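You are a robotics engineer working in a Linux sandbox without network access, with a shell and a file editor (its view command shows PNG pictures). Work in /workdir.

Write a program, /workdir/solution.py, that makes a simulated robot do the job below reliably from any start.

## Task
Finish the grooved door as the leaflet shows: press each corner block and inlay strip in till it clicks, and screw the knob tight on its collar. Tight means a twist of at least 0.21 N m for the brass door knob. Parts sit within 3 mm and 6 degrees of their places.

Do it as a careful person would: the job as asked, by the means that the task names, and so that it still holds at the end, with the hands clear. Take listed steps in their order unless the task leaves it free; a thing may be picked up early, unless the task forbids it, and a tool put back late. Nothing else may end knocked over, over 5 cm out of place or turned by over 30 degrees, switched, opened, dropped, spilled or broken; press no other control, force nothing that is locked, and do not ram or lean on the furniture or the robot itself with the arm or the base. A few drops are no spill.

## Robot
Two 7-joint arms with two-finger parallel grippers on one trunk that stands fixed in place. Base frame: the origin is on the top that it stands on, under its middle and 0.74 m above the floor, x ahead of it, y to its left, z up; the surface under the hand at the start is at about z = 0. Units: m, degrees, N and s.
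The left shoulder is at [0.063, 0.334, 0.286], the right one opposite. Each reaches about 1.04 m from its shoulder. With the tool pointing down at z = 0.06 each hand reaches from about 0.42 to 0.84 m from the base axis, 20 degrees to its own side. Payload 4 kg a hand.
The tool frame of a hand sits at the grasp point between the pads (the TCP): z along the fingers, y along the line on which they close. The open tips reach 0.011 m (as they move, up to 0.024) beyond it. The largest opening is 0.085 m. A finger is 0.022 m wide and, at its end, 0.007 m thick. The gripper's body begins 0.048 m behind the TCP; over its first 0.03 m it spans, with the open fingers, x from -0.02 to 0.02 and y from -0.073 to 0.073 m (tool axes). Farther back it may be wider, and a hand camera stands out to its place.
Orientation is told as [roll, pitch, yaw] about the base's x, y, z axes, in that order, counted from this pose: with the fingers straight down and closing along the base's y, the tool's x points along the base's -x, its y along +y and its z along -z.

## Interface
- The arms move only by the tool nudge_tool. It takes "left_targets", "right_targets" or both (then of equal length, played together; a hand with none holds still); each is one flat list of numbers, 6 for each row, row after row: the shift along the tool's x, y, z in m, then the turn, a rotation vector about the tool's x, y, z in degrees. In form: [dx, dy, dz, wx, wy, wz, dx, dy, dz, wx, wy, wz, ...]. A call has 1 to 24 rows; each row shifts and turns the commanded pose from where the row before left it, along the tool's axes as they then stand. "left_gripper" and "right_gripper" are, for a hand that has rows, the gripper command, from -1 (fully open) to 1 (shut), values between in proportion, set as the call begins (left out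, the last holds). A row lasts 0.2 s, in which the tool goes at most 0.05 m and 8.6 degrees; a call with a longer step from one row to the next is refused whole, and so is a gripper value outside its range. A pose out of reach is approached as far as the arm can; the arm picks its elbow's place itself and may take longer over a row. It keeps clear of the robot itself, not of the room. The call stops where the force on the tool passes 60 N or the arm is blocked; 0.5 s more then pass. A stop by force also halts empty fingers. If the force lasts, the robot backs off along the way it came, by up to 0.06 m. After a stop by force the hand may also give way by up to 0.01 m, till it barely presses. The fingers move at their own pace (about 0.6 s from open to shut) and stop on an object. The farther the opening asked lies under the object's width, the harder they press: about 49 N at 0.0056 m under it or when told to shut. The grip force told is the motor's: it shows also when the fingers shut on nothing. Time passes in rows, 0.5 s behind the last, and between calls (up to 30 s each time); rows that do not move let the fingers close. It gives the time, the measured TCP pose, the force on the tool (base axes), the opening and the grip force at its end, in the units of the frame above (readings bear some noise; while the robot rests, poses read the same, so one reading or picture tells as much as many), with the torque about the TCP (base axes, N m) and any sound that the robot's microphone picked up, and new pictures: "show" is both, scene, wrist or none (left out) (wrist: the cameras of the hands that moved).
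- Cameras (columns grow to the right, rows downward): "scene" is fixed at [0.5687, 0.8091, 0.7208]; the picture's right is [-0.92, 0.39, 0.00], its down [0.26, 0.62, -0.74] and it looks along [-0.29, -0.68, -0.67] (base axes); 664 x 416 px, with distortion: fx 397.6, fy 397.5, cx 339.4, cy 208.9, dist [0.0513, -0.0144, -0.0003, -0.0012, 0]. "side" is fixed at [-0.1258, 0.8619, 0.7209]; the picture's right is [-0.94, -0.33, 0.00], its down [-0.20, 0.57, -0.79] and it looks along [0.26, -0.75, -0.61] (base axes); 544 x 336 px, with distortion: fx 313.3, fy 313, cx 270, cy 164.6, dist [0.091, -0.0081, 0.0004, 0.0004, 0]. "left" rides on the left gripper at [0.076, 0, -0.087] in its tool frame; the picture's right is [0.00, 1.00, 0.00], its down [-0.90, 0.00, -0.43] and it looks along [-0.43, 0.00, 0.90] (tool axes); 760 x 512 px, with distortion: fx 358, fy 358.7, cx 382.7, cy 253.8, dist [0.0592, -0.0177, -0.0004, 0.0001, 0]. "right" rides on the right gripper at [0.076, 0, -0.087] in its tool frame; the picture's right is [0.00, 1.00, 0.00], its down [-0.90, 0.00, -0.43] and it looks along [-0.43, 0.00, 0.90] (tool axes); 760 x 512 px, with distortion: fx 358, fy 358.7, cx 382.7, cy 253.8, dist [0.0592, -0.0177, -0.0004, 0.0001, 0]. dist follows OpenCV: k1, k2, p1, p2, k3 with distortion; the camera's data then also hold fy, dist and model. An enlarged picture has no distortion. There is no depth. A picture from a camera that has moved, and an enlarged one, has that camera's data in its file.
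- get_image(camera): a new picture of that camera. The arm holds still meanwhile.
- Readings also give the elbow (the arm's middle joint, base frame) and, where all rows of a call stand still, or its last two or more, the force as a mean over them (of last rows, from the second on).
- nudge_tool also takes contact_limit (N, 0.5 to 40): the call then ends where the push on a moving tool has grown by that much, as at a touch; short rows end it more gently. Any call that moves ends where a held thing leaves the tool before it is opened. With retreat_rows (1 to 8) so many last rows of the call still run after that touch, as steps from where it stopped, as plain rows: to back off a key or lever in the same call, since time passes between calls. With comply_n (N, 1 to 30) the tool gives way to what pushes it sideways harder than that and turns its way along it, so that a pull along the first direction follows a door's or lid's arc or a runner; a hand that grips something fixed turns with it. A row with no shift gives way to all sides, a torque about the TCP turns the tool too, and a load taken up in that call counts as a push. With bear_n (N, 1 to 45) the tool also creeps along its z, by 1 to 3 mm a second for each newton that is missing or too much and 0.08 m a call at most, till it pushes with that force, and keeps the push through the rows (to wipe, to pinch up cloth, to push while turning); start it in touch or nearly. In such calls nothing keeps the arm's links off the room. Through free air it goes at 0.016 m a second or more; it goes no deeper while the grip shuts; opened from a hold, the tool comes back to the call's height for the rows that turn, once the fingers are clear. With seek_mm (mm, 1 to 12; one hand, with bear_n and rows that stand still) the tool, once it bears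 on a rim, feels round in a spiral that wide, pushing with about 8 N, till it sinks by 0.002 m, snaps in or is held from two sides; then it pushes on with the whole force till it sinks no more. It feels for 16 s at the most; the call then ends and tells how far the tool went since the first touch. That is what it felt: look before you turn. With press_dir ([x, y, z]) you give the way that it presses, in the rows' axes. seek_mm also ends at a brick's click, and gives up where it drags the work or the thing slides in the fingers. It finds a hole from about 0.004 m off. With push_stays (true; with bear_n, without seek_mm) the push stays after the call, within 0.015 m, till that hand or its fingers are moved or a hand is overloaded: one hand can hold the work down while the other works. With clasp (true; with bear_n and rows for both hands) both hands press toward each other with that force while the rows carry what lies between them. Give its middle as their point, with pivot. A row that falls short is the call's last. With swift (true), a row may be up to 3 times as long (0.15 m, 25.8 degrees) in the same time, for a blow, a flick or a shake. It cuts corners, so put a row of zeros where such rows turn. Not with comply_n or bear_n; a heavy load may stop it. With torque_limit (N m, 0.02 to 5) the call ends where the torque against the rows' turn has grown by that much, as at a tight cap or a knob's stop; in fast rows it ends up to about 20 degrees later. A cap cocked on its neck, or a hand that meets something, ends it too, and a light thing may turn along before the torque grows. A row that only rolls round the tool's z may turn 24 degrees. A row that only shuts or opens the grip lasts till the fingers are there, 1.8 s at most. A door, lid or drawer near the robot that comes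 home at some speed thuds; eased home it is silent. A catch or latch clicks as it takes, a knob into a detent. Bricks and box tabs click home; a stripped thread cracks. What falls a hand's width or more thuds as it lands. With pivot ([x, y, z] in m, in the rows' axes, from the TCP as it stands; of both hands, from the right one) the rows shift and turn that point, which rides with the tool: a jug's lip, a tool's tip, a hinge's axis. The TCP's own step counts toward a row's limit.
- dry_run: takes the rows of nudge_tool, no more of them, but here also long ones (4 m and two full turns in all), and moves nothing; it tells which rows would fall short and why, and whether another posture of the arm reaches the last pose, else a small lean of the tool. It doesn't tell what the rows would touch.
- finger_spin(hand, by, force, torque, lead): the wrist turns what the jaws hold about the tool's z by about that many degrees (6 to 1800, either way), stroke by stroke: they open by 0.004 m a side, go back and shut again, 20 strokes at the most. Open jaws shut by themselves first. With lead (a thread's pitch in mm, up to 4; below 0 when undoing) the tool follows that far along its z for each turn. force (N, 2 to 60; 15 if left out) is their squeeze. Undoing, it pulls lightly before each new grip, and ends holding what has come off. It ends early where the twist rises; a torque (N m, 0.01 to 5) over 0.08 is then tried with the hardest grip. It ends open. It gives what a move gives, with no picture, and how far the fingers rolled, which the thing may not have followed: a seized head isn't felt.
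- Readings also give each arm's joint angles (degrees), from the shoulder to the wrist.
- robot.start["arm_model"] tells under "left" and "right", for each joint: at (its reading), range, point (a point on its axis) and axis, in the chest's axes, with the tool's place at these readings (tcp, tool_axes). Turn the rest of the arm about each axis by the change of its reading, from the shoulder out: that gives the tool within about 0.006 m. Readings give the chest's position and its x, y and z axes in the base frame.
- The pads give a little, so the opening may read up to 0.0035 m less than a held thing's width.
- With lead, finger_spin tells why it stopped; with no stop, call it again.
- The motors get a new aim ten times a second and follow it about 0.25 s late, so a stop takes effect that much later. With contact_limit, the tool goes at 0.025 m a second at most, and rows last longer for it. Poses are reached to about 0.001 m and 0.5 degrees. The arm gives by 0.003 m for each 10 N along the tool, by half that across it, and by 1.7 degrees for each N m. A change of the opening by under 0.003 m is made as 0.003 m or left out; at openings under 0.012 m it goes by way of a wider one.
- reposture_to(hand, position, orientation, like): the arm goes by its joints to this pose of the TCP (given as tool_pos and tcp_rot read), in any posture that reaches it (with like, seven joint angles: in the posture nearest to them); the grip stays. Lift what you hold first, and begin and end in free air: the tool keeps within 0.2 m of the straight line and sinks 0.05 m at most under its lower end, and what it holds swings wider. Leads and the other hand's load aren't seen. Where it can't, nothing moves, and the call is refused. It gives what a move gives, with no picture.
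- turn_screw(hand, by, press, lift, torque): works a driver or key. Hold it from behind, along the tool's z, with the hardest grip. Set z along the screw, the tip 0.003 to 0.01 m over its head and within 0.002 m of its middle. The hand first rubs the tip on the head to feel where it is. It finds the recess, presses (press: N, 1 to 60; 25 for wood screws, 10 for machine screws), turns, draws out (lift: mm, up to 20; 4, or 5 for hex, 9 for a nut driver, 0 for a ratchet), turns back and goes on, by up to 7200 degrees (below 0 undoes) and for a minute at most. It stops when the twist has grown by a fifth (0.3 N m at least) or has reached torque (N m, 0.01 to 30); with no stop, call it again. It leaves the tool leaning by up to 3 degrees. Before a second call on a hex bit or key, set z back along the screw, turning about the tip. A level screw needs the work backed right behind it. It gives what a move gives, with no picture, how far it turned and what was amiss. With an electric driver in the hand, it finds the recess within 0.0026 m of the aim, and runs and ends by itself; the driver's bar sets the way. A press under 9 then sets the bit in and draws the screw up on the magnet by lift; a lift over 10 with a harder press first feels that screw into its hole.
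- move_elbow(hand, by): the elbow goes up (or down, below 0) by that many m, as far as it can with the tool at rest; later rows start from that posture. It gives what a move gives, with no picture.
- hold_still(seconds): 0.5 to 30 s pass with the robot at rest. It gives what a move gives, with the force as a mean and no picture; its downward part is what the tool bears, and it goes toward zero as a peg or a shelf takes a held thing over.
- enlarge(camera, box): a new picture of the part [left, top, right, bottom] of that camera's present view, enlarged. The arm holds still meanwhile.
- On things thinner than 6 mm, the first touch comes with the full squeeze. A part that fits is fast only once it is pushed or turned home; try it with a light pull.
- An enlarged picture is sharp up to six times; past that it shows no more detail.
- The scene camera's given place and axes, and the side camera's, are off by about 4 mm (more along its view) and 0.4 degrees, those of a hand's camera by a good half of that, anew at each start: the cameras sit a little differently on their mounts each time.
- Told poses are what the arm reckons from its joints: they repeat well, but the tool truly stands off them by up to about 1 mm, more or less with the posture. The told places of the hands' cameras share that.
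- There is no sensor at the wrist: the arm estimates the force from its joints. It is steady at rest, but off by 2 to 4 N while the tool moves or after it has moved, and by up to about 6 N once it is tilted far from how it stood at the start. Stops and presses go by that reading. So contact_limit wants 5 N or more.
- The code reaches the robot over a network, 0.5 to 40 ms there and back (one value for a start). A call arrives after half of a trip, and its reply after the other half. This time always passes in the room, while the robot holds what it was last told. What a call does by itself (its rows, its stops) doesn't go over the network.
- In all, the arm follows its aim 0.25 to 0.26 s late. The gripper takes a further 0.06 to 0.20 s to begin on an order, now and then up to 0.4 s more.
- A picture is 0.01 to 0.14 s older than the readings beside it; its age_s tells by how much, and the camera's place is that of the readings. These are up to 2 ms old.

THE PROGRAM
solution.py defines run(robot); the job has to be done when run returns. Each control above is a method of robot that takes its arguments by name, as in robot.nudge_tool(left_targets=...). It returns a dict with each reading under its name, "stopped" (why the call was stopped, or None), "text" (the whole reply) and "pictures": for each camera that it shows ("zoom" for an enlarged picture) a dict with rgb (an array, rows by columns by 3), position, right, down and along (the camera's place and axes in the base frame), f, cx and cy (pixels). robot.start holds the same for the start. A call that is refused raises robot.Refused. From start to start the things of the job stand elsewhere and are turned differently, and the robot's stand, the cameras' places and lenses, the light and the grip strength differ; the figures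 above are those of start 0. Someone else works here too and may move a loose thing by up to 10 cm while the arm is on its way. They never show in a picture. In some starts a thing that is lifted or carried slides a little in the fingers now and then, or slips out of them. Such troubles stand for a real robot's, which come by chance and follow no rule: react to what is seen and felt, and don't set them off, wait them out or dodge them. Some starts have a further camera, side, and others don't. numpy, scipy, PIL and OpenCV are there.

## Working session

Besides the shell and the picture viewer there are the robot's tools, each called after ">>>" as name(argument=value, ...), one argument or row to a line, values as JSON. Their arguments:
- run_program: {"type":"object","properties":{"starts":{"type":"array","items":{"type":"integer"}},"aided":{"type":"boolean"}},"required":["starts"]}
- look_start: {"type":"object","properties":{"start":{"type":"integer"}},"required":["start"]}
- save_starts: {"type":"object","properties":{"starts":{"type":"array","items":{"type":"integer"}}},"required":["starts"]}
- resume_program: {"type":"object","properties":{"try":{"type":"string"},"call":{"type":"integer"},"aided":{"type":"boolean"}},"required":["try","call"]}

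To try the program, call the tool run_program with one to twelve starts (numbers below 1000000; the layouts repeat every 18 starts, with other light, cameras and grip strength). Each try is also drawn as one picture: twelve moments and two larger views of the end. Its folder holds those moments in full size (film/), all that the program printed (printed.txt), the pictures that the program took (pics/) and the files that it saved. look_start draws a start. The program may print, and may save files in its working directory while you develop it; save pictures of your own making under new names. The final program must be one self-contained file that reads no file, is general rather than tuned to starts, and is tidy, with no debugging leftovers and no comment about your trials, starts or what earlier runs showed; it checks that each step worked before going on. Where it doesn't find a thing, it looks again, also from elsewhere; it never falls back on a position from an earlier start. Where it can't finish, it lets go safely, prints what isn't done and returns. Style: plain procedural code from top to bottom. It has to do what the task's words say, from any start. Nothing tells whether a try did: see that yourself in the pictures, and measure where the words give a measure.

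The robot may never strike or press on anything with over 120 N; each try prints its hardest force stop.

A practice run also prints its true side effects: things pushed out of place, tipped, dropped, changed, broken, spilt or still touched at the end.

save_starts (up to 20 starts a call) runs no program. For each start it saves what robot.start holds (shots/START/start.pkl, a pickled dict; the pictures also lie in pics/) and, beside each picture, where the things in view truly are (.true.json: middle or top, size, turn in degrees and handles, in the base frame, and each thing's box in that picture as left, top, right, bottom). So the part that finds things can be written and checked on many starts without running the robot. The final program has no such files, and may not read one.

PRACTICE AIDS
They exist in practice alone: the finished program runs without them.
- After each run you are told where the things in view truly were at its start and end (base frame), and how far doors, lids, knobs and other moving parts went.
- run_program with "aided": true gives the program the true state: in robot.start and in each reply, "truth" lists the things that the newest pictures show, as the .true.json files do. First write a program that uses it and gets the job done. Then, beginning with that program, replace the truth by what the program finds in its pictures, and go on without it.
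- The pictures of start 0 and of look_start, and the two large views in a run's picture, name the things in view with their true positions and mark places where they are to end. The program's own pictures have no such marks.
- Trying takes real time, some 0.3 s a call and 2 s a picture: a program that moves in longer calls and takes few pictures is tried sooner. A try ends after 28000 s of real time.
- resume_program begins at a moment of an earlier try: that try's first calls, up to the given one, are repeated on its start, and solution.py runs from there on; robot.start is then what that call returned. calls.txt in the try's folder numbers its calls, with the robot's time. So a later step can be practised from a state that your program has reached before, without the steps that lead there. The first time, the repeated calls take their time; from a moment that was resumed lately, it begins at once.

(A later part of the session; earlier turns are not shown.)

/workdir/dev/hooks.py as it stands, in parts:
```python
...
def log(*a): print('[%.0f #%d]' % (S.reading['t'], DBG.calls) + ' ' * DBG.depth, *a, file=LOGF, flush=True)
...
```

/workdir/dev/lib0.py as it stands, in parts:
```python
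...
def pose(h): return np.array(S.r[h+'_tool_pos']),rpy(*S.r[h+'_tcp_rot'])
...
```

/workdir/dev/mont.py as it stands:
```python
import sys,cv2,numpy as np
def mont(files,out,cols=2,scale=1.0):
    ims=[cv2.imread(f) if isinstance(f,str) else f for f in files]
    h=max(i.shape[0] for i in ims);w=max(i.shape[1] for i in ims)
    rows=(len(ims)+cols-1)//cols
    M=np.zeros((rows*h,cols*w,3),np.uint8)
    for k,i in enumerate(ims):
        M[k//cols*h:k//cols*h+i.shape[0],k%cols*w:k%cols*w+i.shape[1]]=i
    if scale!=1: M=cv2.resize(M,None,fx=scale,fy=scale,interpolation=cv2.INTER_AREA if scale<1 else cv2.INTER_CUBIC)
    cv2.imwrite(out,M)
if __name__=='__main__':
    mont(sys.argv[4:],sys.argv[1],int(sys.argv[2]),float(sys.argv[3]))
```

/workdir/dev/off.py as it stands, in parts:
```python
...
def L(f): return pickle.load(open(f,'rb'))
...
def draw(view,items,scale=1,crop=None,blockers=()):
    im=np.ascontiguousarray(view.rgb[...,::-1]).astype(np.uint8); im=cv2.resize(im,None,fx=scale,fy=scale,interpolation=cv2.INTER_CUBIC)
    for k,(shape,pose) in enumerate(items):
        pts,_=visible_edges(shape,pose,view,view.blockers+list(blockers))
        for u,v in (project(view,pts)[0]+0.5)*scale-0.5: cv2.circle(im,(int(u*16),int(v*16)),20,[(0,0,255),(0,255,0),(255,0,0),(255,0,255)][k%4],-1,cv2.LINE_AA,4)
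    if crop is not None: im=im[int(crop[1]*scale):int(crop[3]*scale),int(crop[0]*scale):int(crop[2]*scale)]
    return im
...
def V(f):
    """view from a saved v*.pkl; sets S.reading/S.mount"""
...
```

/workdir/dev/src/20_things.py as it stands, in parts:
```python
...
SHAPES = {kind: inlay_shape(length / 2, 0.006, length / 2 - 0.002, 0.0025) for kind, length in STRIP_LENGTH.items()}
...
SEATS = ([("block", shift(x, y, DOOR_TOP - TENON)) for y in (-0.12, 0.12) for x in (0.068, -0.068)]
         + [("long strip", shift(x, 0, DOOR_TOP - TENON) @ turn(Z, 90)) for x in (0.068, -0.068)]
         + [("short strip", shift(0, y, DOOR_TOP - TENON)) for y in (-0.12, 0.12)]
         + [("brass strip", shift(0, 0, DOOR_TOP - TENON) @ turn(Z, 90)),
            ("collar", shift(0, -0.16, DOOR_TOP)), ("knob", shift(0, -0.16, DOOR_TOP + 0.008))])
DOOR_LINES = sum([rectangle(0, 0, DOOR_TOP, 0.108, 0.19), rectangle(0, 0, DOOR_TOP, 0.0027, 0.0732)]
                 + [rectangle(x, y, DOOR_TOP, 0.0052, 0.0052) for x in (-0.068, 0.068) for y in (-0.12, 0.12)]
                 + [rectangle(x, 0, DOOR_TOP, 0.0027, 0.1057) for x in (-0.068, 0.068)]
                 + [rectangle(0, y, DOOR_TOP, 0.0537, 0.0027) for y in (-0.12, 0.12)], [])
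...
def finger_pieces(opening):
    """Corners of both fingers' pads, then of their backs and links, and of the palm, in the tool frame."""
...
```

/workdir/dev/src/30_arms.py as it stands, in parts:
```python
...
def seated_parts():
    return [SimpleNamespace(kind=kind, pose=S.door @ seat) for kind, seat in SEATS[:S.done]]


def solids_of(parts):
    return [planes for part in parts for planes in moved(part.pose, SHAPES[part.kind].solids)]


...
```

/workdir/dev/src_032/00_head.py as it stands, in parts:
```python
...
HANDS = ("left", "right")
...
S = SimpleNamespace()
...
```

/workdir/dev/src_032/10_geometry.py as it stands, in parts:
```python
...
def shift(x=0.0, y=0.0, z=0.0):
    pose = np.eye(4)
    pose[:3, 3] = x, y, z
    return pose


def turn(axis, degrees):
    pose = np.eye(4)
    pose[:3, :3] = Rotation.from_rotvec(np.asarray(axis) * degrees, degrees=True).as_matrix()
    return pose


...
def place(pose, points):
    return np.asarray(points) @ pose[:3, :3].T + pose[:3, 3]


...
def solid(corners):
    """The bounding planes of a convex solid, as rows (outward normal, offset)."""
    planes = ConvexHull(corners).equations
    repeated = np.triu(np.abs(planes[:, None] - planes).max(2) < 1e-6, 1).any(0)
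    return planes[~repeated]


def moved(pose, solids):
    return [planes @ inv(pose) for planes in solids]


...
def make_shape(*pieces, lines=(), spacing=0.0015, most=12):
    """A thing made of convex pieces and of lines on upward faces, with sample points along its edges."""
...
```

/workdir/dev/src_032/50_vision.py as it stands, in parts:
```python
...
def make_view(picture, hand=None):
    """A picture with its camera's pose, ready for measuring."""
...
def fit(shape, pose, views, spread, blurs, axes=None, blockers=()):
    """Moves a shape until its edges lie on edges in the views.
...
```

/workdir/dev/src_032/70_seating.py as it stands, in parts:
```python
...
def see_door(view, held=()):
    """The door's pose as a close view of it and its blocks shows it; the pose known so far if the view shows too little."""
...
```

View /tmp/m.png

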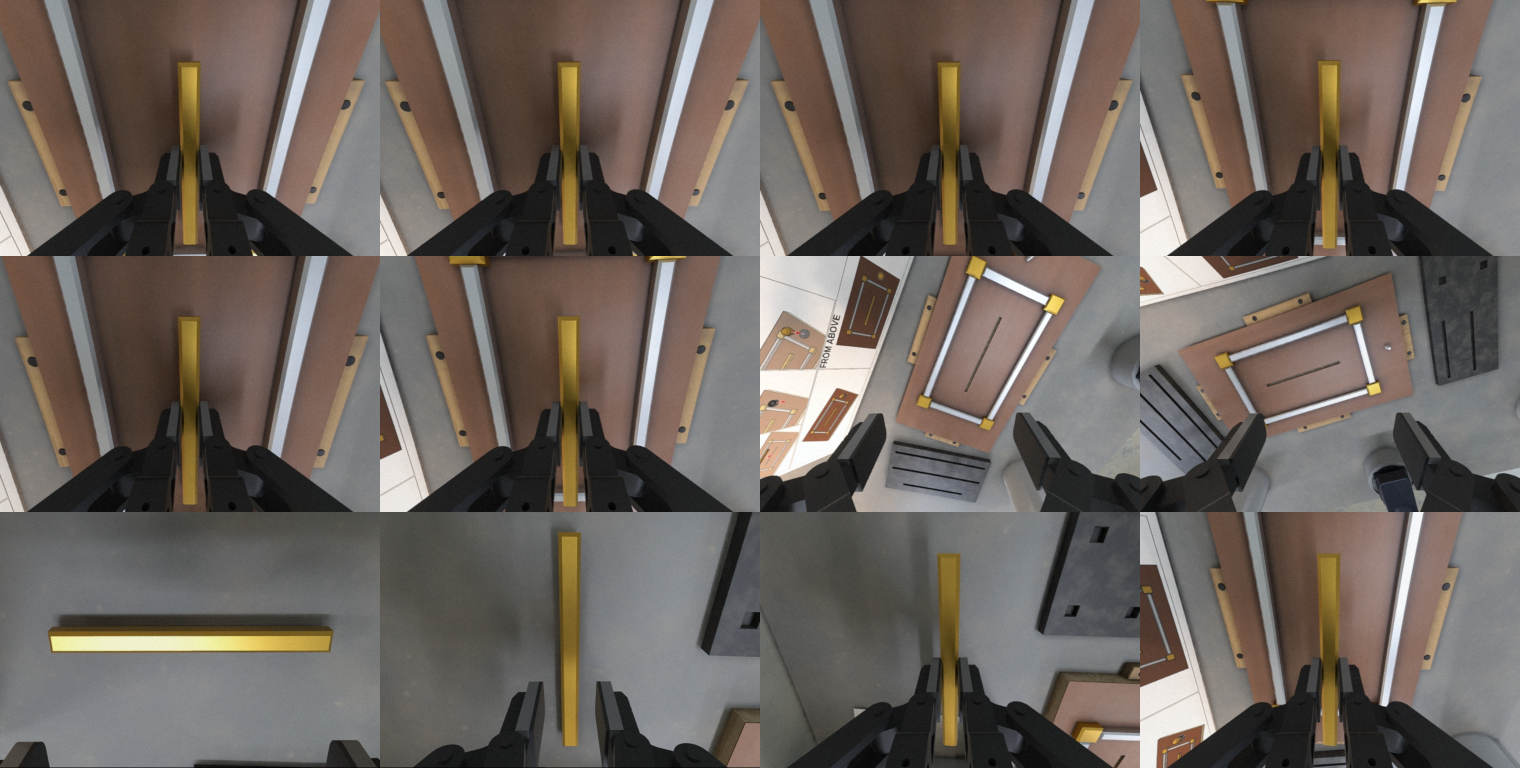

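```bash
cd /workdir; python3 - <<'E'
import glob,re
for d in sorted(glob.glob('runs/0[23][01378]_start*')):
    if d[5:8] not in ('027','028','030','031','033'): continue
    try: L=open(d+'/log.txt').read().split('\n')
    except: continue
    kind=None
    for i,l in enumerate(L):
        m=re.search(r'> fit_part (\w+ ?\w*?) P',l)
        if m: kind=m.group(1)
        if 'seek_mm' in l and ' nudge {' in l:
            prev=[x for x in L[max(0,i-4):i] if 'feel_towards' in x]
            p=re.search(r'P\(\[([^\]]*)\]',prev[-1]).group(1).split() if prev else None
            q=re.search(r'P\(\[([^\]]*)\]',l).group(1).split()
            print(d[5:],kind,l[:12],[round(float(b)-float(a),1) for a,b in zip(p,q)] if p else q)
E
cat dev/src/20_things.py | sed -n 1,81p
```

```text
027_start200 long strip [288 #220]   [0.2, -2.0, -2.6]
027_start200 long strip [349 #263]   [-0.8, 0.1, -2.1]
027_start200 collar [604 #459]   [-1.2, -1.6, 0.1]
027_start200 collar [629 #476]   [2.4, 0.2, 0.1]
027_start202 long strip [334 #254]   [-0.9, 0.3, -1.3]
027_start202 long strip [388 #296]   [0.4, -0.7, -0.2]
027_start202 long strip [419 #313]   [-0.6, 0.6, -1.0]
027_start204 block [206 #151]   [-0.7, -0.7, -4.8]
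027_start204 long strip [407 #298]   [0.0, -0.1, -0.7]
027_start205 long strip [480 #350]   [-0.3, 1.6, -1.0]
027_start207 long strip [311 #233]   [-0.8, 0.3, -1.2]
027_start207 short strip [534 #403]   [-0.9, 1.1, -5.7]
028_start210 long strip [323 #224]   [1.2, -0.6, -0.9]
028_start211 block [138 #99]    [1.2, 0.7, -3.9]
028_start211 short strip [499 #393]   [0.6, 0.4, -7.2]
028_start213 short strip [686 #472]   [0.0, -0.1, -7.3]
028_start215 long strip [1888 #847]  [-1.0, -1.2, -0.6]
028_start215 long strip [1913 #858]  [0.6, -0.6, -0.6]
028_start218 long strip [376 #298]   [0.7, -0.5, -1.1]
028_start221 block [142 #104]   [-2.8, 0.3, -4.2]
030_start234 long strip [443 #288]   [-0.8, 0.5, -0.4]
030_start234 long strip [471 #301]   [0.6, 0.3, -1.1]
030_start235 brass strip [588 #434]   [-0.6, 3.8, -3.2]
030_start237 long strip [355 #256]   [0.0, 1.1, -0.2]
030_start238 brass strip [613 #447]   [0.1, -0.8, -1.9]
030_start240 long strip [401 #301]   [-0.8, -1.3, -3.6]
030_start242 long strip [520 #343]   [-1.4, -0.4, -5.3]
030_start243 block [92 #55]   n [-1.7, -1.6, -4.4]
030_start243 brass strip [618 #463]   [-0.5, -0.6, -2.3]
031_start251 block [222 #149]   [1.2, -2.3, -3.3]
031_start252 brass strip [813 #564]   [-1.7, -1.3, -2.7]
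031_start254 short strip [652 #462]   [-0.7, 0.3, -6.6]
031_start254 brass strip [744 #521]   [-0.5, -0.2, -2.2]
031_start255 long strip [436 #311]   [-0.3, -0.4, -1.4]
031_start255 short strip [661 #458]   [-1.1, -0.8, -5.4]
031_start256 block [110 #59]    [-0.6, -2.8, -5.0]
031_start256 brass strip [645 #458]   [-1.1, 0.4, -2.8]
031_start257 short strip [559 #417]   [-0.2, -1.9, -7.0]
# ---------------------------------------------------------------- the things of the job

TENON = 0.006
HEAD_TOP = 0.016
DOOR_TOP = 0.018
BOARD_TOP = 0.012
STUD_TOP = 0.036
STRIP_LENGTH = {"long strip": 0.215, "short strip": 0.111, "brass strip": 0.150}


def inlay_shape(hx, hy, tenon_x, tenon_y):
    """A chamfered head on a chamfered tenon or tongue."""
    head = stack((TENON, hx, hy), (0.014, hx, hy), (HEAD_TOP, hx - 0.002, hy - 0.002))
    tenon = stack((0, tenon_x - 0.0015, tenon_y - 0.0015), (0.0015, tenon_x, tenon_y), (TENON, tenon_x, tenon_y))
    return make_shape(head, tenon)


SHAPES = {kind: inlay_shape(length / 2, 0.006, length / 2 - 0.002, 0.0025) for kind, length in STRIP_LENGTH.items()}
SHAPES["block"] = inlay_shape(0.012, 0.012, 0.005, 0.005)
SHAPES["collar"] = make_shape(lathe((0, 0.017), (0.008, 0.017)), lines=circle(0.008, 0.0034))
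SHAPES["knob"] = make_shape(lathe((0.016, 0.015), (0.026, 0.015), (0.030, 0.011)), lathe((0, 0.008), (0.016, 0.008)))

# Where the parts belong, in the leaflet's order, in the door's frame (on the table under its middle, stud towards -y).
SEATS = ([("block", shift(x, y, DOOR_TOP - TENON)) for y in (-0.12, 0.12) for x in (0.068, -0.068)]
         + [("long strip", shift(x, 0, DOOR_TOP - TENON) @ turn(Z, 90)) for x in (0.068, -0.068)]
         + [("short strip", shift(0, y, DOOR_TOP - TENON)) for y in (-0.12, 0.12)]
         + [("brass strip", shift(0, 0, DOOR_TOP - TENON) @ turn(Z, 90)),
            ("collar", shift(0, -0.16, DOOR_TOP)), ("knob", shift(0, -0.16, DOOR_TOP + 0.008))])

DOOR_LINES = sum([rectangle(0, 0, DOOR_TOP, 0.108, 0.19), rectangle(0, 0, DOOR_TOP, 0.0027, 0.0732)]
                 + [rectangle(x, y, DOOR_TOP, 0.0052, 0.0052) for x in (-0.068, 0.068) for y in (-0.12, 0.12)]
                 + [rectangle(x, 0, DOOR_TOP, 0.0027, 0.1057) for x in (-0.068, 0.068)]
                 + [rectangle(0, y, DOOR_TOP, 0.0537, 0.0027) for y in (-0.12, 0.12)], [])
DOOR = make_shape(lines=DOOR_LINES, spacing=0.003, most=30)
DOOR_SLAB = solid(stack((0, 0.108, 0.19), (DOOR_TOP, 0.108, 0.19)))
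CLEATS = [solid(stack((0, hx, hy), (0.013, hx, hy))) for hx, hy in ((0.124, 0.058), (0.041, 0.206))]
STUD = solid(lathe((DOOR_TOP, 0.0033), (STUD_TOP, 0.0033), sides=8) + [0, -0.16, 0])
TABLE_X, TABLE_Y = (-0.38, 0.42), (-0.625, 0.625)
TABLE_TOP = np.array([[0, 0, 1.0, 0]])
WALLS = [np.array([[-1.0, 0, 0, TABLE_X[1] + 0.01]]), np.array([[0, 1.0, 0, -TABLE_Y[0] + 0.01]])]

BOARDS = {"short board": make_shape(stack((0, 0.1275, 0.0525), (BOARD_TOP, 0.1275, 0.0525)), spacing=0.005, most=30),
          "long board": make_shape(stack((0, 0.115, 0.065), (BOARD_TOP, 0.115, 0.065)), spacing=0.005, most=30)}

# The leaflet leans back from its lower edge; its frame lies under the middle of that edge.
LEAFLET_FACE = np.array([(0, -0.21, 0.003), (0, 0.21, 0.003), (0.151, 0.21, 0.265), (0.151, -0.21, 0.265)])
LEAFLET = make_shape(lines=list(zip(LEAFLET_FACE, np.roll(LEAFLET_FACE, 1, 0))), spacing=0.005, most=40)
LEAFLET_SIDES = make_shape(lines=[LEAFLET_FACE[1:3], LEAFLET_FACE[::3]], spacing=0.005, most=40)
LEAFLET_BODY = solid(np.vstack([LEAFLET_FACE, LEAFLET_FACE[2:] + [0.008, 0, 0], box((0, 0.195), (-0.21, 0.21), [0])]))
LEAFLET_ZONE = solid(np.vstack([LEAFLET_FACE * [1, 1.8, 1], box((0, 0.4), (-0.38, 0.38), [0])]) + [0.12, 0, 0])

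# The camera mast between the arms, in the base frame.
MAST = [solid(lathe((0, 0.053), (0.085, 0.053), sides=12)),
        solid(box((-0.12, 0.079), (-0.028, 0.028), (0.075, 0.105))),
        solid(np.vstack([lathe((0.1, 0.022), sides=8), lathe((0.74, 0.028), sides=8) + [-0.165, 0, 0]])),
        solid(box((-0.2, -0.03), (-0.06, 0.06), (0.72, 0.95)))]

PAD_HALF_WIDTH = 0.011
PAD_LENGTH = 0.0375
WIDEST = 0.0852
CAMERA_MOUNT = shift(0.076, 0, -0.087) @ turn(Y, -25.5) @ turn(Z, 90)


def tip_depth(opening):
    """How far the finger tips reach beyond the TCP."""
    return np.sqrt(0.0575 ** 2 - (opening / 2 - 0.0055) ** 2) - 0.033


def finger_pieces(opening):
    """Corners of both fingers' pads, then of their backs and links, and of the palm, in the tool frame."""
    a, tip = opening / 2, tip_depth(opening)
    pad = box((-PAD_HALF_WIDTH, PAD_HALF_WIDTH), (a, a + 0.007), (tip - PAD_LENGTH, tip))
    back = [(0.009, a + 0.007, tip - 0.004), (0.009, a + 0.013, tip - 0.009), (0.009, a + 0.016, tip - 0.04),
            (0.009, a + 0.007, tip - 0.04)]
    link = [(0.0135, a, tip - 0.039), (0.0135, a + 0.028, tip - 0.036), (0.0135, a + 0.035, tip - 0.045),
            (0.02, a, tip - 0.062), (0.02, 0.065 + a / 4, -0.064), (0.02, 0.005, -0.09), (0.02, 0.05 + a / 2, -0.095)]
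    finger = [pad] + [np.vstack([piece, np.array(piece) * [-1, 1, 1]]) for piece in (back, link)]
    palm = box((-0.02, 0.02), (-0.04, 0.04), (-0.1, -0.046))
    return [piece * [1, side, 1] for piece in finger for side in (1, -1)] + [palm]
```

```bash
cd /workdir; for d in 033_start263 033_start261 030_start235 031_start252; do echo == $d; awk '/> fit_part brass/{f=1} /> fit_part collar/{f=0} f' runs/$d/log.txt | grep -E 'see_door|see_load|feel_towards|seek|press ' | cut -c1-210 | tail -14; done
```

```text
== 033_start263
[529 #407]   < see_load -> P([254.6 194.1 127.4]|[ 40.1  -1.4 -37. ]) grip change [-0.35  0.45 -0.54  0.84 -2.    0.  ] share 0.65 n 86 v85 
[530 #409]   < see_load -> P([256.3 193.3 127.2]|[ 40.1  -0.3 -35.9]) grip change [ 1.75  0.11 -0.42 -0.03  1.57  0.13] share 0.81 n 75 v86 
[532 #410]   < feel_towards -> 0.0005 P([235.7 182.9 152.2]|[139.8   0.6 143.6]) F[0.0, 1.1, -2.0] w0.0276 
[536 #415]  < see_load -> P([256.3 193.5 127. ]|[ 39.3   0.  -35.8]) grip change [-0.1   0.16 -0.15 -0.78  0.37 -0.11] share 0.79 n 75 v87 
[543 #418]   < see_load -> P([280.1 101.2  87.2]|[ -0.4   0.  -90. ]) grip change [-0.15 -0.03  0.44 -0.16  0.13  0.02] share 0.76 n 75 v88 
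[543 #418]   < see_door -> P([279.6  99.8  -0.1]|[0.  0.2 0.2]) share 0.71 n 82 v88 
[546 #420]   < feel_towards -> 0.0010 P([279.9 109.7  57.2]|[179.1   1.   90. ]) F[0.1, -1.0, 0.7] w0.012 
[548 #425]   < see_load -> P([279.   99.3  27.2]|[ -0.2  -0.7 -89.9]) grip change [ 0.18 -0.01  0.94 -0.05 -0.81  0.  ] share 0.74 n 75 v89 
[548 #425]   < see_door -> P([279.4  99.6  -0.4]|[0.1 0.  0.2]) share 0.83 n 23 v89 
[552 #430]   < see_load -> P([279.6  98.6  26.5]|[ -0.5  -0.6 -89.9]) grip change [ 0.18 -0.06  0.65 -0.27 -0.75 -0.01] share 0.71 n 72 v90 
[552 #430]   < see_door -> P([279.4 100.   -0.2]|[ 0.  -0.   0.2]) share 0.83 n 24 v90 
[557 #435]   < feel_towards -> 0.0032 P([279.7 110.2  44.6]|[178.7   0.1  90. ]) F[-1.6, -2.1, 8.4] w0.012 
[566 #440]   < feel_towards -> 0.0044 P([279.4 100.5  53.1]|[179.9  -0.1  89.9]) F[-0.4, -0.8, -0.1] w0.0 
[569 #443]   < press -> -0.0006  
== 033_start261
[688 #533]   < feel_towards -> 0.0007 P([266.8 577.7  25.9]|[179.8  -0.1 -40.8]) F[1.1, 0.6, 1.2] w0.0304 
[692 #538]  < see_load -> P([232.4 616.7  64. ]|[-89.8  -0.1 139.5]) grip change [-0.52 -0.25 -0.43  0.59 -0.05 -0.38] share 0.80 n 78 v108 
[701 #543]   < see_load -> P([401.1 197.  102. ]|[ -41.1   -0.1 -179.9]) grip change [-0.23 -0.18 -1.12  0.11 -0.05  0.17] share 0.84 n 76 v109 
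[702 #545]   < see_load -> P([401.1 196.4 102. ]|[ -41.4   -0.1 -180. ]) grip change [-0.2   0.33  0.2  -0.37  0.05  0.09] share 0.88 n 68 v110 
[704 #546]   < feel_towards -> 0.0007 P([390.1 174.9 125.9]|[-138.6    0.     0.2]) F[-0.8, -0.7, 3.4] w0.0279 
[709 #551]  < see_load -> P([401.1 196.2 101.7]|[-42.5   0.2 179.9]) grip change [ 0.08  0.01  0.02 -1.15  0.34  0.13] share 0.90 n 70 v111 
[715 #554]   < see_load -> P([331.  151.8  87.5]|[  1.   -0.2 -90.2]) grip change [ 0.02  0.26 -0.08  0.88 -0.1  -0.  ] share 0.84 n 70 v112 
[715 #554]   < see_door -> P([330.4 151.2   0.3]|[ 0.2 -0.  -0. ]) share 0.82 n 32 v112 
[718 #556]   < feel_towards -> 0.0008 P([330.8 140.7  58.2]|[180.   -0.1  90.3]) F[-0.2, 0.6, 0.9] w0.012 
[720 #561]   < see_load -> P([331.2 151.3  26.8]|[  1.    0.5 -89.8]) grip change [-0.04  0.18  0.34  0.62  0.23 -0.04] share 0.86 n 70 v113 
[720 #561]   < see_door -> P([330.5 151.1  -0.1]|[ 0.2 -0.  -0. ]) share 0.95 n 25 v113 
[726 #566]   < feel_towards -> 0.0035 P([330.6 139.6  46.1]|[-179.5    0.3   90.1]) F[-3.8, -3.7, 8.8] w0.012 
[732 #571]   < feel_towards -> 0.0045 P([330.  151.3  53.2]|[-179.8    0.    90.1]) F[-0.8, 1.3, 2.1] w0.0 
[735 #574]   < press -> -0.0002  
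== 030_start235
[541 #408]  < see_load -> P([246.9 606.4  63.2]|[-89.7  -0.3  94.7]) grip change [ 0.47  0.17  0.2   0.01 -0.26 -0.16] share 0.83 n 88 v86 
[551 #413]   < see_load -> P([386.2 -41.6 130. ]|[-32.3  -0.2 158.8]) grip change [-1.36 -0.52 -0.69 -0.83 -0.42  0.1 ] share 0.82 n 76 v87 
[552 #415]   < see_load -> P([386.1 -41.3 129.7]|[-32.7  -0.3 158.9]) grip change [ 0.08 -0.22 -0.54 -0.43 -0.1  -0.02] share 0.85 n 68 v88 
[554 #416]   < feel_towards -> 0.0008 P([369.5 -53.5 156.4]|[-147.3    0.4  -21. ]) F[2.1, 0.2, 1.2] w0.0275 
[559 #421]  < see_load -> P([386.4 -41.3 129.1]|[-32.6  -0.1 158.8]) grip change [ 0.23  0.22 -1.13  0.08  0.33  0.1 ] share 0.85 n 70 v89 
[567 #424]   < see_load -> P([332.5 150.7  87.7]|[  1.3   0.3 -90.4]) grip change [-0.03  0.21  0.61  0.82  0.38 -0.03] share 0.81 n 70 v90 
[567 #424]   < see_door -> P([331.4 146.1   0.3]|[ 0.1 -0.   0. ]) share 0.85 n 35 v90 
[569 #426]   < feel_towards -> 0.0010 P([330.7 135.5  58.7]|[-179.2    0.8   90. ]) F[1.5, -0.9, -0.7] w0.0122 
[570 #428]   < see_load -> P([331.9 146.1  26.8]|[  1.    0.6 -90. ]) grip change [-0.05  0.29  0.83  0.86  0.59 -0.04] share 0.82 n 70 v91 
[570 #428]   < see_door -> P([331.2 146.    0.3]|[0.2 0.  0. ]) share 0.86 n 23 v91 
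[575 #433]   < feel_towards -> 0.0051 P([332.1 136.   47.9]|[-178.3    1.6   90.3]) F[1.1, -0.9, 7.5] w0.0122 
[588 #434]   nudge {'bear_n': 10, 'seek_mm': 3} P([331.5 139.8  44.7]|[-178.8   -1.7   90.1]) F[1.8, -0.3, -1.7] w0.0122 T [0.13, 0.38, -0.03]
[594 #439]   < feel_towards -> 0.0047 P([331.6 146.   53.4]|[-179.6    0.    90. ]) F[0.8, -1.3, 0.4] w0.0 
[598 #442]   < press -> 0.0001  
== 031_start252
[767 #535]  < see_load -> P([285.4 485.8  63.4]|[-89.2   0.2  92.3]) grip change [ 0.22  0.78 -0.75  0.5   0.12 -0.06] share 0.90 n 51 v105 
[777 #540]   < see_load -> P([408.4 -38.9 180.3]|[-49.2  -1.  177. ]) grip change [ 0.8  -0.69 -2.86 -0.54 -1.78 -0.09] share 0.76 n 80 v106 
[778 #542]   < see_load -> P([408.1 -41.1 181.6]|[-49.6  -0.2 175.8]) grip change [ 0.18  0.36  2.4  -0.4   1.45 -0.13] share 0.75 n 77 v107 
[780 #543]   < feel_towards -> 0.0011 P([417.2 -66.3 203.4]|[-130.1    0.4   -4.3]) F[1.8, -0.6, 0.3] w0.0277 
[784 #548]  < see_load -> P([407.3 -41.3 183.1]|[-49.9  -3.1 179. ]) grip change [ 0.6  -1.08  1.51 -0.17 -4.22 -0.22] share 0.73 n 74 v108 
[793 #551]   < see_load -> P([280.8  -0.8  87.7]|[  0.3   1.1 -90. ]) grip change [-0.31  0.03  1.3   0.22  1.01 -0.07] share 0.75 n 74 v109 
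[793 #551]   < see_door -> P([280.1  -0.9  -0. ]|[-0.   0.2 -0.2]) share 0.64 n 92 v109 
[796 #553]   < feel_towards -> 0.0010 P([281.2   9.   57.1]|[-179.2   -3.4   90. ]) F[-0.7, -1.2, -0.3] w0.0119 
[800 #558]   < see_load -> P([280.3  -1.8  27.2]|[ -0.1  -0.  -90.6]) grip change [-0.07  0.12  0.46  0.4   0.12 -0.03] share 0.78 n 74 v110 
[800 #558]   < see_door -> P([280.7  -1.    0.1]|[-0.1 -0.  -0.2]) share 0.82 n 23 v110 
[805 #563]   < feel_towards -> 0.0062 P([281.2   8.7  47.2]|[-179.1   -2.6   89.5]) F[-1.0, -1.4, 3.6] w0.0119 
[813 #564]   nudge {'bear_n': 10, 'seek_mm': 3} P([279.5   7.4  44.5]|[179.9  -3.1  89.8]) F[0.2, -0.6, 1.3] w0.0119 T [0.28, 0.09, 0.04]
[819 #569]   < feel_towards -> 0.0049 P([281.8  -0.3  53.5]|[180.    0.   89.9]) F[-1.4, -3.1, 1.7] w0.0 
[822 #572]   < press -> -0.0002  
```

```bash
cd /workdir; cat > dev/doordrift.py <<'E'
import glob,re,sys,numpy as np
for d in sorted(sum((glob.glob('runs/%s_start*'%r) for r in sys.argv[1:]),[])):
    try: L=open(d+'/log.txt').read().split('\n')
    except: continue
    kind=None;R=[]
    for l in L:
        m=re.search(r'> fit_part (\w+ ?\w*?) P',l)
        if m: kind=m.group(1)
        m=re.search(r'see_door -> P\(\[([^\]]*)\]\|\[([^\]]*)\].*share ([\d.]+) n (\d+) v(\d+)',l)
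        if m: R.append((kind,[float(x) for x in m.group(1).split()],float(m.group(3)),int(m.group(4)),int(m.group(5))))
    P=np.array([r[1] for r in R]); med=np.median(P[:8],0)
    bad=[(r[0],np.round(np.array(r[1])-med,1).tolist(),r[2],r[3],'v%d'%r[4]) for r in R if np.abs(np.array(r[1])-med)[:2].max()>2.0]
    if bad: print(d[5:],len(R),len(bad),bad[:3])
E
python3 dev/doordrift.py 027 028 030 031 033 | cut -c1-260
```

```text
027_start205 28 2 [('brass strip', [2.5, 0.2, 0.8], 0.65, 25, 'v99'), ('brass strip', [2.5, 0.3, 1.1], 0.68, 25, 'v100')]
027_start207 31 1 [('long strip', [-2.1, 0.2, -0.8], 0.86, 253, 'v58')]
028_start210 29 7 [('long strip', [2.6, -0.5, -0.1], 0.83, 216, 'v57'), ('short strip', [2.3, 1.0, 1.4], 0.8, 146, 'v76'), ('short strip', [2.1, 1.0, 1.8], 0.74, 99, 'v77')]
028_start212 25 1 [('block', [-2.4, -0.5, 0.0], 0.8, 257, 'v36')]
028_start215 38 1 [('knob', [-0.3, -2.1, -1.0], 0.59, 189, 'v340')]
030_start235 30 2 [('brass strip', [0.7, -4.5, -0.1], 0.85, 35, 'v90'), ('brass strip', [0.5, -4.6, -0.1], 0.86, 23, 'v91')]
```

```bash
cd /workdir; sed -n 60,150p dev/src/50_vision.py; cat dev/off.py
```

```text
def nearby_edges(view, points, tangents, reach, count=6):
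    """Searches across each model edge for edges in the picture.

    Gives the direction of the search in space, the offsets and strengths of what was found, and a pixel's size.
    """
    pixels, depth = project(view, points)
    along = project(view, points + 1e-4 * tangents)[0] - pixels
    along /= norm(along, axis=1, keepdims=True) + 1e-12
    across = along[:, ::-1] * [-1, 1]
    pixel_size = depth / view.focal[0]
    span = int(np.clip(reach / np.median(pixel_size), 4, 70))
    grid = (pixels[:, None, None] + np.arange(-span, span + 1)[:, None, None] * across[:, None, None]
            + np.array([-3, -1.5, 0, 1.5, 3])[:, None] * along[:, None, None])
    tones = sample(view.tone, grid)
    profile = tones.mean(2)
    slope = norm(profile[:, 2:] - profile[:, :-2], axis=-1) / 2
    slant = norm(tones[:, 1:-1, -1] - tones[:, 1:-1, 0], axis=-1) / 6
    before, peak, after = slope[:, :-2], slope[:, 1:-1], slope[:, 2:]
    sharpness = np.where((peak > before) & (peak >= after), np.maximum(peak - slant[:, 1:-1], 0), 0)
    offsets = np.arange(2 - span, span - 1) + np.clip((before - after) / (2 * (before - 2 * peak + after) - 1e-9), -1, 1)
    best = np.argsort(-sharpness, 1)[:, :count]
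    pad = ((0, 0), (0, count - best.shape[1]))
    sharpness = np.pad(np.take_along_axis(sharpness, best, 1), pad)
    offsets = np.pad(np.take_along_axis(offsets, best, 1), pad) * pixel_size[:, None]
    slope_of_ray = (((pixels - view.centre) / view.focal) * across).sum(1)
    direction = np.c_[across, -slope_of_ray] @ view.camera[:3, :3].T
    return direction, offsets, sharpness ** 2 / (sharpness ** 2 + 0.018 ** 2), pixel_size


def fit(shape, pose, views, spread, blurs, axes=None, blockers=()):
    """Moves a shape until its edges lie on edges in the views.

    spread holds the first guess's uncertainty in shifts along and turns about the axes; blurs are the stages'
    tolerances, from coarse to fine. The result tells the pose, which share of the visible edges was found, and a
    score that grows with what was found and falls with what was missed.
    """
    axes = np.eye(3) if axes is None else axes[:3, :3]
    spread = np.maximum(np.r_[spread[:3], np.radians(spread[3:])], 1e-7)
    total = np.zeros(6)
    random = np.random.default_rng(0)
    for blur in blurs:
        middle = place(pose, shape.middle)
        found = []
        for view in views:
            points, tangents = visible_edges(shape, pose, view, view.blockers + list(blockers))
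            if len(points):
                direction, *rest = nearby_edges(view, points, tangents, 5 * blur)
                found.append((np.c_[direction @ axes, np.cross(points - middle, direction) @ axes], *rest))
        if sum(len(each[0]) for each in found) < 8:
            return SimpleNamespace(pose=pose, share=0.0, score=0.0, count=0)
        lever, offsets, strength, pixel_size = (np.concatenate(each) for each in zip(*found))
        width = np.maximum(blur, 0.7 * pixel_size)[:, None]

        def closeness(expected):
            return strength * np.exp(-0.5 * ((offsets - expected[..., None]) / width) ** 2)

        trials = random.normal(size=(150, 6)) * np.minimum(spread, 2 * blur / (np.abs(lever).max(0) + 1e-9))
        trials[0] = 0
        merit = closeness(trials @ lever.T).max(-1).sum(1) - (((trials + total) / spread) ** 2).sum(1)
        step = trials[merit.argmax()]
        for _ in range(5):
            weights = closeness(lever @ step) ** 2
            aim = (weights * offsets).sum(1) / (weights.sum(1) + 1e-9)
            trust = np.sqrt(weights.max(1)) / width[:, 0] ** 2
            step = np.linalg.solve(lever.T @ (lever * trust[:, None]) + np.diag(2 / spread ** 2),
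                                   lever.T @ (trust * aim) - 2 * total / spread ** 2)
        total += step
        pose = shift(*(middle + axes @ step[:3])) @ turn(axes @ np.degrees(step[3:]), 1.0) @ shift(*-middle) @ pose
    support = closeness(lever @ step).max(-1)
    return SimpleNamespace(pose=pose, share=support.mean(), score=(support - 0.3).sum(), count=len(support))


def best_fit(shape, guesses, *arguments):
    return max((fit(shape, guess, *arguments) for guess in guesses), key=lambda result: result.score)


def slope_map(views, area, height, colour):
    """Which way a colour grows across a level area, as the views show it together; views from above count most."""
    xs, ys = (np.arange(low, high, CELL) for low, high in area)
    points = np.stack(np.broadcast_arrays(xs[None], ys[:, None], height), -1)
    coarse = points[::4, ::4]
    slopes, weights = np.zeros((len(ys), len(xs), 2), np.float32), np.full((len(ys), len(xs), 1), 0.002, np.float32)
    for view in views:
        valid = in_picture(view, project(view, coarse)[0], 6)
        valid[valid] = ~hidden(view.blockers + S.leaflet, coarse[valid], view.eye, 0.002)
        if valid.any():
            steepness = (view.eye[2] - height) / norm(view.eye - coarse, axis=-1)
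            weight = (cv2.erode(valid.astype(np.uint8), np.ones((2, 2))) * steepness ** 8).repeat(4, 0).repeat(4, 1)
            plan = cv2.GaussianBlur(sample(view.tone @ np.float32(colour), project(view, points)[0]), (0, 0), 0.9)
"""offline helpers: load the source parts and saved pictures"""
import glob,pickle,json,os,sys,time
for f in sorted(glob.glob('/workdir/dev/src/*.py')): exec(compile(open(f).read(),f,'exec'),globals())
np.set_printoptions(precision=4,suppress=True,linewidth=170)
sys.path.insert(0,'/workdir/dev')
from mont import mont
def L(f): return pickle.load(open(f,'rb'))
if 'tool_pose' not in globals():
    def tool_pose(h):
        T=shift(*S.reading[h+'_tool_pos']); T[:3,:3]=Rotation.from_euler('xyz',S.reading[h+'_tcp_rot'],degrees=True).as_matrix()@np.diag([-1.,1,-1]); return T
    def opening_of(h): return S.reading[h+'_grip_width']
S.mount={h:CAMERA_MOUNT for h in HANDS}; S.done=0; S.not_there=[]; S.hunches=[]; S.shunned=[]; S.leaflet_pose=None; S.random=np.random.default_rng(0)
def draw(view,items,scale=1,crop=None,blockers=()):
    im=np.ascontiguousarray(view.rgb[...,::-1]).astype(np.uint8); im=cv2.resize(im,None,fx=scale,fy=scale,interpolation=cv2.INTER_CUBIC)
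    for k,(shape,pose) in enumerate(items):
        pts,_=visible_edges(shape,pose,view,view.blockers+list(blockers))
        for u,v in (project(view,pts)[0]+0.5)*scale-0.5: cv2.circle(im,(int(u*16),int(v*16)),20,[(0,0,255),(0,255,0),(255,0,0),(255,0,255)][k%4],-1,cv2.LINE_AA,4)
    if crop is not None: im=im[int(crop[1]*scale):int(crop[3]*scale),int(crop[0]*scale):int(crop[2]*scale)]
    return im
def calls(d):
    out=[]
    with open(d+'/calls.pkl','rb') as f:
        while True:
            try: out.append(pickle.load(f))
            except EOFError: return out
def V(f):
    """view from a saved v*.pkl; sets S.reading/S.mount"""
    d=L(f); p=dict(d['picture']); p['rgb']=cv2.imdecode(p['rgb'],1)[...,::-1]
    S.reading=d['reading']
    for k,x in d['S'].items():
        if x is not None: setattr(S,k,x)
    if d['S'].get('seated') is not None: S.done=len(d['S']['seated'])
    v=make_view(p,d['hand']); v.tag=d['tag']; v.truth=d['truth']; v.reading=d['reading']; v.file=f
    return v
def views(d,tag=None):
    out=[]
    for f in sorted(glob.glob(d+'/v*.pkl')):
        t=L(f)['tag']; t=t if isinstance(t,str) else t[0]
        if tag is None or t==tag: out.append(V(f))
    return out
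SURVEYS=sorted(glob.glob('/workdir/runs/00[678]_start*'),key=lambda d:int(d.split('start')[-1]))
KIND={'corner block':'block','long inlay strip':'long strip','short inlay strip':'short strip','brass inlay strip':'brass strip','knob collar':'collar','brass door knob':'knob','leaflet':'leaflet','grooved laminate door':'door','short strip board':'short board','long strip board':'long board'}
def all_truth(d):
    T={}
    for f in sorted(glob.glob(d+'/v*.pkl')):
        for t in L(f)['truth']: T[(t['name'],tuple(np.round(t['centre'][:2],2)))]=dict(t,kind=KIND[t['name']])
    out=[]
    for t in T.values():
        if not any(o['kind']==t['kind'] and norm(np.subtract(o['centre'],t['centre']))<0.005 for o in out): out.append(t)
    return out
cv2.setNumThreads(1)
_st=L('/workdir/shots/0/start.pkl')
S.lens={h:SimpleNamespace(rgb=np.zeros((512,760,3)),focal=np.array([358.,358.]),centre=np.array([380.,256.]),distortion=np.array([0.05,-0.017,0,0,0])) for h in HANDS}
```

```bash
cd /workdir; cat > /tmp/a.py <<'E'
exec(open('/workdir/dev/off.py').read())
ims=[]
for d,n in (('030_start235',90),('027_start205',99),('033_start261',112),('033_start263',88)):
    v=V('/workdir/runs/%s/v%03d.pkl'%(d,n)); hand=[h for h in HANDS if S.load[h]][0]; load=S.load[hand]
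    before=S.door.copy()
    held=moved(v.tool@load.grip,SHAPES[load.kind].solids)
    p=see_door(v,held)
    heads = [place(seat, SHAPES[kind].pieces[0]) for kind, seat in SEATS[:S.done] if kind == "block"]
    others = solids_of(part for part in seated_parts() if part.kind != "block")
    print(d,S.done,before[:3,3]*1e3,p[:3,3]*1e3)
    ims.append(draw(v,[(make_shape(*heads, lines=DOOR_LINES, spacing=0.003, most=30),p)],blockers=others+list(held)))
mont(ims,'/tmp/m.png',2,1.0)
E
python3 /tmp/a.py
```

```text
030_start235 8 [330.7703 150.2473   0.    ] [331.4005 150.1088   0.186 ]
027_start205 8 [ 229.8166 -249.729     0.    ] [ 231.1972 -249.6989    0.5327]
033_start261 8 [329.9792 150.713    0.    ] [330.4481 151.1786   0.3012]
033_start263 8 [279.6751 100.5812   0.    ] [279.5881  99.7535  -0.076 ]
```

View /tmp/m.png

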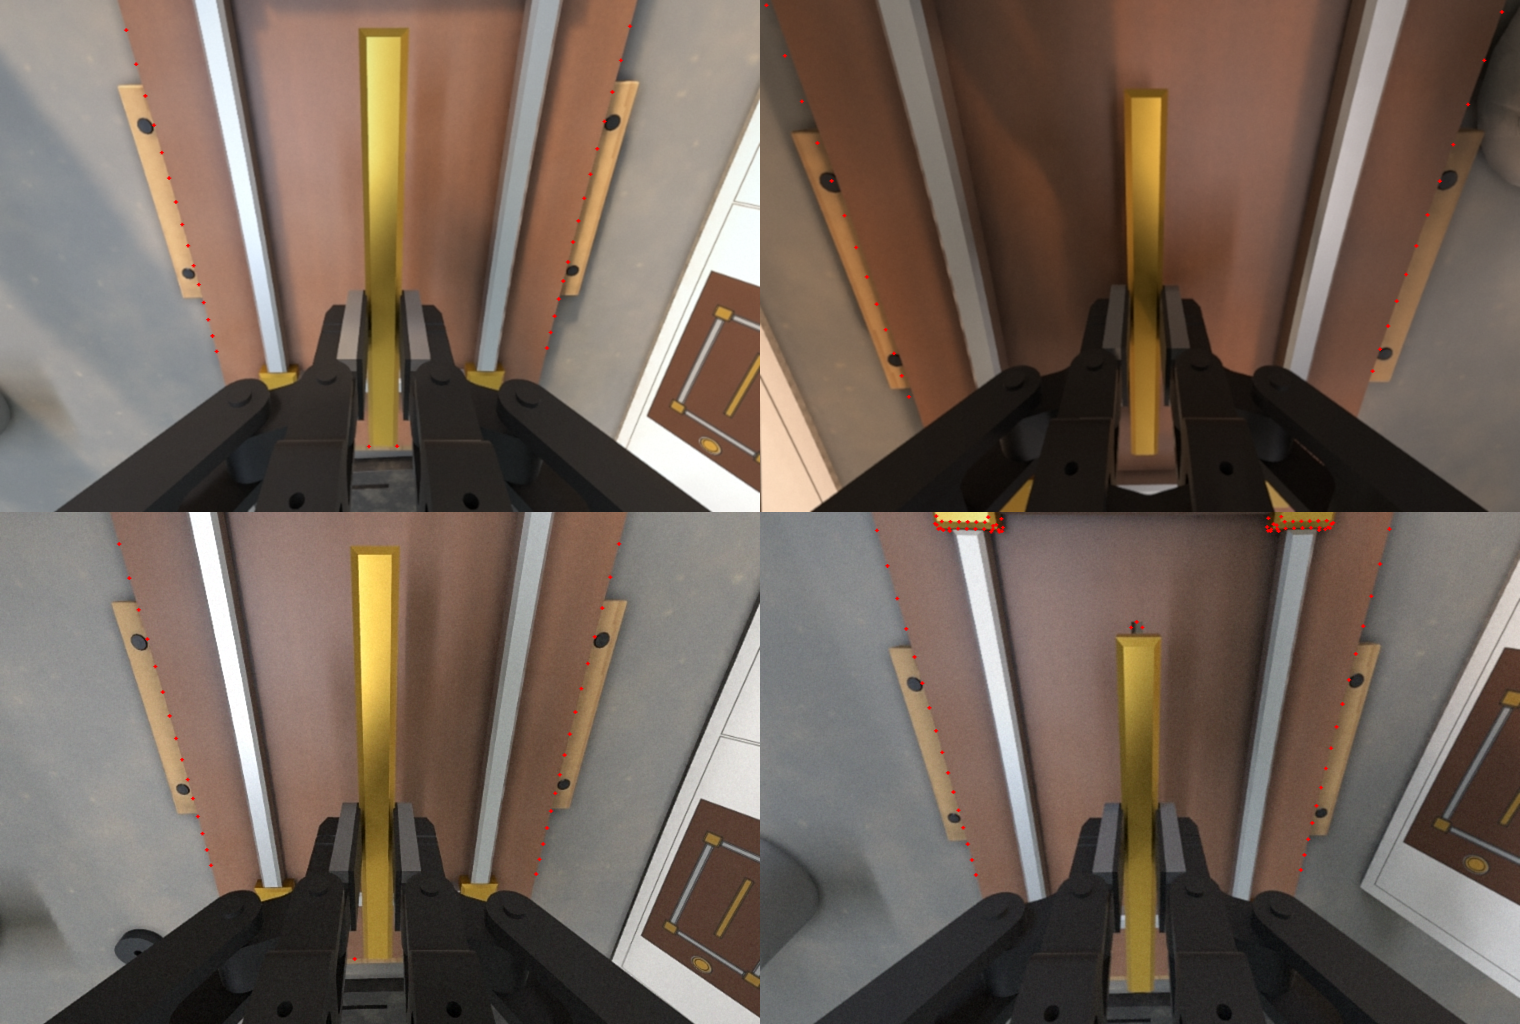

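```bash
cd /workdir; sed -n 1,58p dev/src/50_vision.py; cat runs/032_start263/pics/475_right.json | head -c 900
```

```text
# ---------------------------------------------------------------- pictures and fitting shapes to them

CELL = 0.002


def make_view(picture, hand=None):
    """A picture with its camera's pose, ready for measuring."""
    camera = np.eye(4)
    camera[:3] = np.column_stack([picture[key] for key in ("right", "down", "along", "position")])
    camera[:3, :3] = Rotation.from_matrix(camera[:3, :3]).as_matrix()
    rgb = np.asarray(picture["rgb"], np.float32)
    view = SimpleNamespace(rgb=rgb, tone=cv2.GaussianBlur(np.log(rgb + 30), (0, 0), 0.8), camera=camera, hand=hand,
                           focal=np.array([picture["f"], picture.get("fy", picture["f"])]),
                           centre=np.array([picture["cx"], picture["cy"]]) - 0.5,
                           distortion=np.array(picture.get("dist", np.zeros(5)), float))
    if hand:
        view.tool = tool_pose(hand)
        view.camera = view.tool @ S.mount[hand]
        own = arm_solids(hand)
        view.blockers = own[:2] + own[4:] + arm_solids(OTHER[hand]) + MAST
    else:
        view.blockers = arm_solids("left") + arm_solids("right") + MAST
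    view.eye = view.camera[:3, 3]
    return view


def project(view, points):
    """Pixels and depths of points."""
    local = (points - view.eye) @ view.camera[:3, :3]
    depth = np.maximum(local[..., 2], 1e-3)
    x, y = np.clip(local[..., 0] / depth, -2, 2), np.clip(local[..., 1] / depth, -2, 2)
    k1, k2, p1, p2, _ = view.distortion
    r2 = np.minimum(x * x + y * y, 2.5)
    radial = 1 + k1 * r2 + k2 * r2 * r2
    bent = np.stack([x * radial + 2 * p1 * x * y + p2 * (r2 + 2 * x * x),
                     y * radial + 2 * p2 * x * y + p1 * (r2 + 2 * y * y)], -1)
    return bent * view.focal + view.centre, depth


def in_picture(view, pixels, border=3):
    return ((pixels > border) & (pixels < np.array(view.rgb.shape[1::-1]) - 1 - border)).all(-1)


def sample(image, pixels):
    flat = pixels.reshape(len(pixels), -1, 2).astype(np.float32)
    values = cv2.remap(image, flat, None, cv2.INTER_LINEAR, borderMode=cv2.BORDER_REPLICATE)
    return values.reshape(pixels.shape[:-1] + image.shape[2:])


def visible_edges(shape, pose, view, blockers):
    """Points and directions of the shape's edges that the view can show."""
    eye = place(inv(pose), view.eye)
    sight = eye - shape.points
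    front, next_front = (shape.faces * sight).sum(1) > 0, (shape.next_faces * sight).sum(1) > 0
    points = place(pose, shape.points)
    keep = np.where(shape.smooth, front != next_front, front | next_front) & in_picture(view, project(view, points)[0])
    keep[keep] = ~hidden(shape.solids, shape.points[keep], eye, -5e-5)
    keep[keep] = ~hidden(blockers, points[keep], view.eye, 3e-4)
{"position": [0.2806, 0.0197, 0.1433], "right": [-1.0, -0.0011, -0.0058], "down": [-0.0033, 0.9219, 0.3876], "along": [0.0049, 0.3876, -0.9219], "f": 358.0, "cx": 382.7, "cy": 253.8, "fy": 358.7, "dist": [0.0592, -0.0177, -0.0004, 0.0001, 0], "model": "radial", "age_s": 0.054}
```

```bash
cd /workdir; cat > /tmp/a.py <<'E'
exec(open('/workdir/dev/off.py').read())
ref=V('/workdir/runs/033_start263/v088.pkl'); mount=S.mount['right']; grip0=S.load['right'].grip
told0=L('/workdir/runs/033_start263/v088.pkl')['picture']
def cam(p):
    c=np.eye(4); c[:3]=np.column_stack([p[k] for k in ("right","down","along","position")]); c[:3,:3]=Rotation.from_matrix(c[:3,:3]).as_matrix(); return c
t2c=inv(ref.tool)@cam(told0)
door0=shift(0.28,0.10,0)
ims=[]
for n in ('465','470','475','483','491','499'):
    p=json.load(open('/workdir/runs/032_start263/pics/%s_right.json'%n)); p['rgb']=cv2.imread('/workdir/runs/032_start263/pics/%s_right.png'%n)[...,::-1]
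    tool=cam(p)@inv(t2c)
    v=make_view(p); v.camera=tool@mount; v.eye=v.camera[:3,3]; v.tool=tool
    v.blockers=moved(tool,[solid(x) for x in finger_pieces(0.012)])
    sh=SHAPES['brass strip']; res=[]
    for dy in np.arange(-8,9,2)*1e-3:
      for dz in (-0.002,0,0.002):
        g=shift(tool[0,3],0.10+dy,tool[2,3]-0.031+dz)@turn(Z,-90)
        r=fit(sh,g,[v],[0.004,0.001,0.003,1.5,5,1.5],[0.002,0.001,0.0005,0.00025,0.00015],tool)
        res.append((round(r.score,1),round(r.share,2),(r.pose[:3,3]*1e3).round(1).tolist(),Rotation.from_matrix(r.pose[:3,:3]).as_euler('xyz',degrees=True).round(1).tolist(),r.pose))
    res.sort(key=lambda x:-x[0])
    S.door=door0.copy(); S.done=8
    d=see_door(v,moved(res[0][-1],sh.solids))
    print(n,'tool',(tool[:3,3]*1e3).round(1),'door',(d[:3,3]*1e3).round(1)); [print('   ',x[:4]) for x in res[:10:3]]
    ims.append(draw(v,[(sh,res[0][-1])],3,(320,100,440,512)))
mont(ims,'/tmp/m.png',6,0.7)
E
python3 /tmp/a.py
```

```text
465 tool [278.9  88.8  55.7] door [280.  100.1  -0.1]
    (np.float64(31.8), np.float64(0.75), [279.0, 98.6, 27.4], [0.7, 0.1, -89.7])
    (np.float64(31.1), np.float64(0.74), [278.9, 98.8, 26.6], [0.2, 0.2, -89.7])
    (np.float64(30.9), np.float64(0.74), [278.9, 98.8, 27.0], [0.3, 0.3, -89.7])
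    (np.float64(30.9), np.float64(0.74), [278.8, 98.8, 26.6], [0.2, 0.3, -89.7])
470 tool [279.6  89.7  52.9] door [280.1 100.1  -0.1]
    (np.float64(32.0), np.float64(0.75), [279.6, 99.4, 23.7], [0.2, -0.4, -89.7])
    (np.float64(31.0), np.float64(0.74), [279.5, 99.4, 23.8], [0.2, -0.4, -89.7])
    (np.float64(28.7), np.float64(0.71), [279.2, 100.4, 26.5], [-1.1, 3.0, -89.7])
    (np.float64(28.6), np.float64(0.71), [279.2, 100.5, 25.6], [-1.1, 3.0, -89.8])
475 tool [280.6  91.1  51.8] door [280.1 100.2  -0.3]
    (np.float64(35.5), np.float64(0.81), [281.0, 99.7, 22.8], [0.8, -2.4, -89.8])
    (np.float64(34.3), np.float64(0.79), [281.0, 99.8, 23.0], [0.9, -2.3, -89.8])
    (np.float64(31.8), np.float64(0.75), [280.5, 100.9, 25.4], [-0.8, 1.1, -89.8])
    (np.float64(31.6), np.float64(0.75), [280.5, 100.9, 25.4], [-0.8, 1.1, -89.8])
483 tool [278.2  90.7  79. ] door [280.   99.8  -0.2]
    (np.float64(32.7), np.float64(0.77), [278.5, 99.8, 51.7], [-0.2, 1.4, -89.7])
    (np.float64(32.6), np.float64(0.77), [278.5, 99.8, 51.8], [-0.2, 1.5, -89.7])
    (np.float64(32.2), np.float64(0.76), [278.5, 99.8, 51.2], [-0.2, 1.4, -89.7])
    (np.float64(31.9), np.float64(0.76), [278.5, 99.8, 51.3], [-0.2, 1.4, -89.7])
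491 tool [279.3  91.8  53.1] door [280.2 100.2  -0.4]
    (np.float64(34.7), np.float64(0.8), [279.6, 100.2, 25.7], [0.1, 0.1, -90.0])
    (np.float64(34.5), np.float64(0.79), [279.6, 100.2, 25.8], [-0.0, -0.0, -90.0])
    (np.float64(34.4), np.float64(0.79), [279.6, 100.2, 25.8], [-0.0, -0.0, -90.0])
    (np.float64(34.1), np.float64(0.79), [279.6, 100.2, 25.3], [-0.1, -0.1, -90.0])
499 tool [279.1  92.5  83. ] door [280.1  99.9  -0.2]
    (np.float64(28.3), np.float64(0.7), [279.6, 100.5, 54.8], [0.6, -0.0, -90.9])
    (np.float64(28.0), np.float64(0.7), [279.7, 100.4, 54.7], [0.7, -0.1, -90.9])
    (np.float64(28.0), np.float64(0.7), [279.7, 100.5, 54.8], [0.7, -0.0, -90.8])
    (np.float64(27.9), np.float64(0.7), [279.7, 100.4, 54.7], [0.7, -0.1, -90.9])
```

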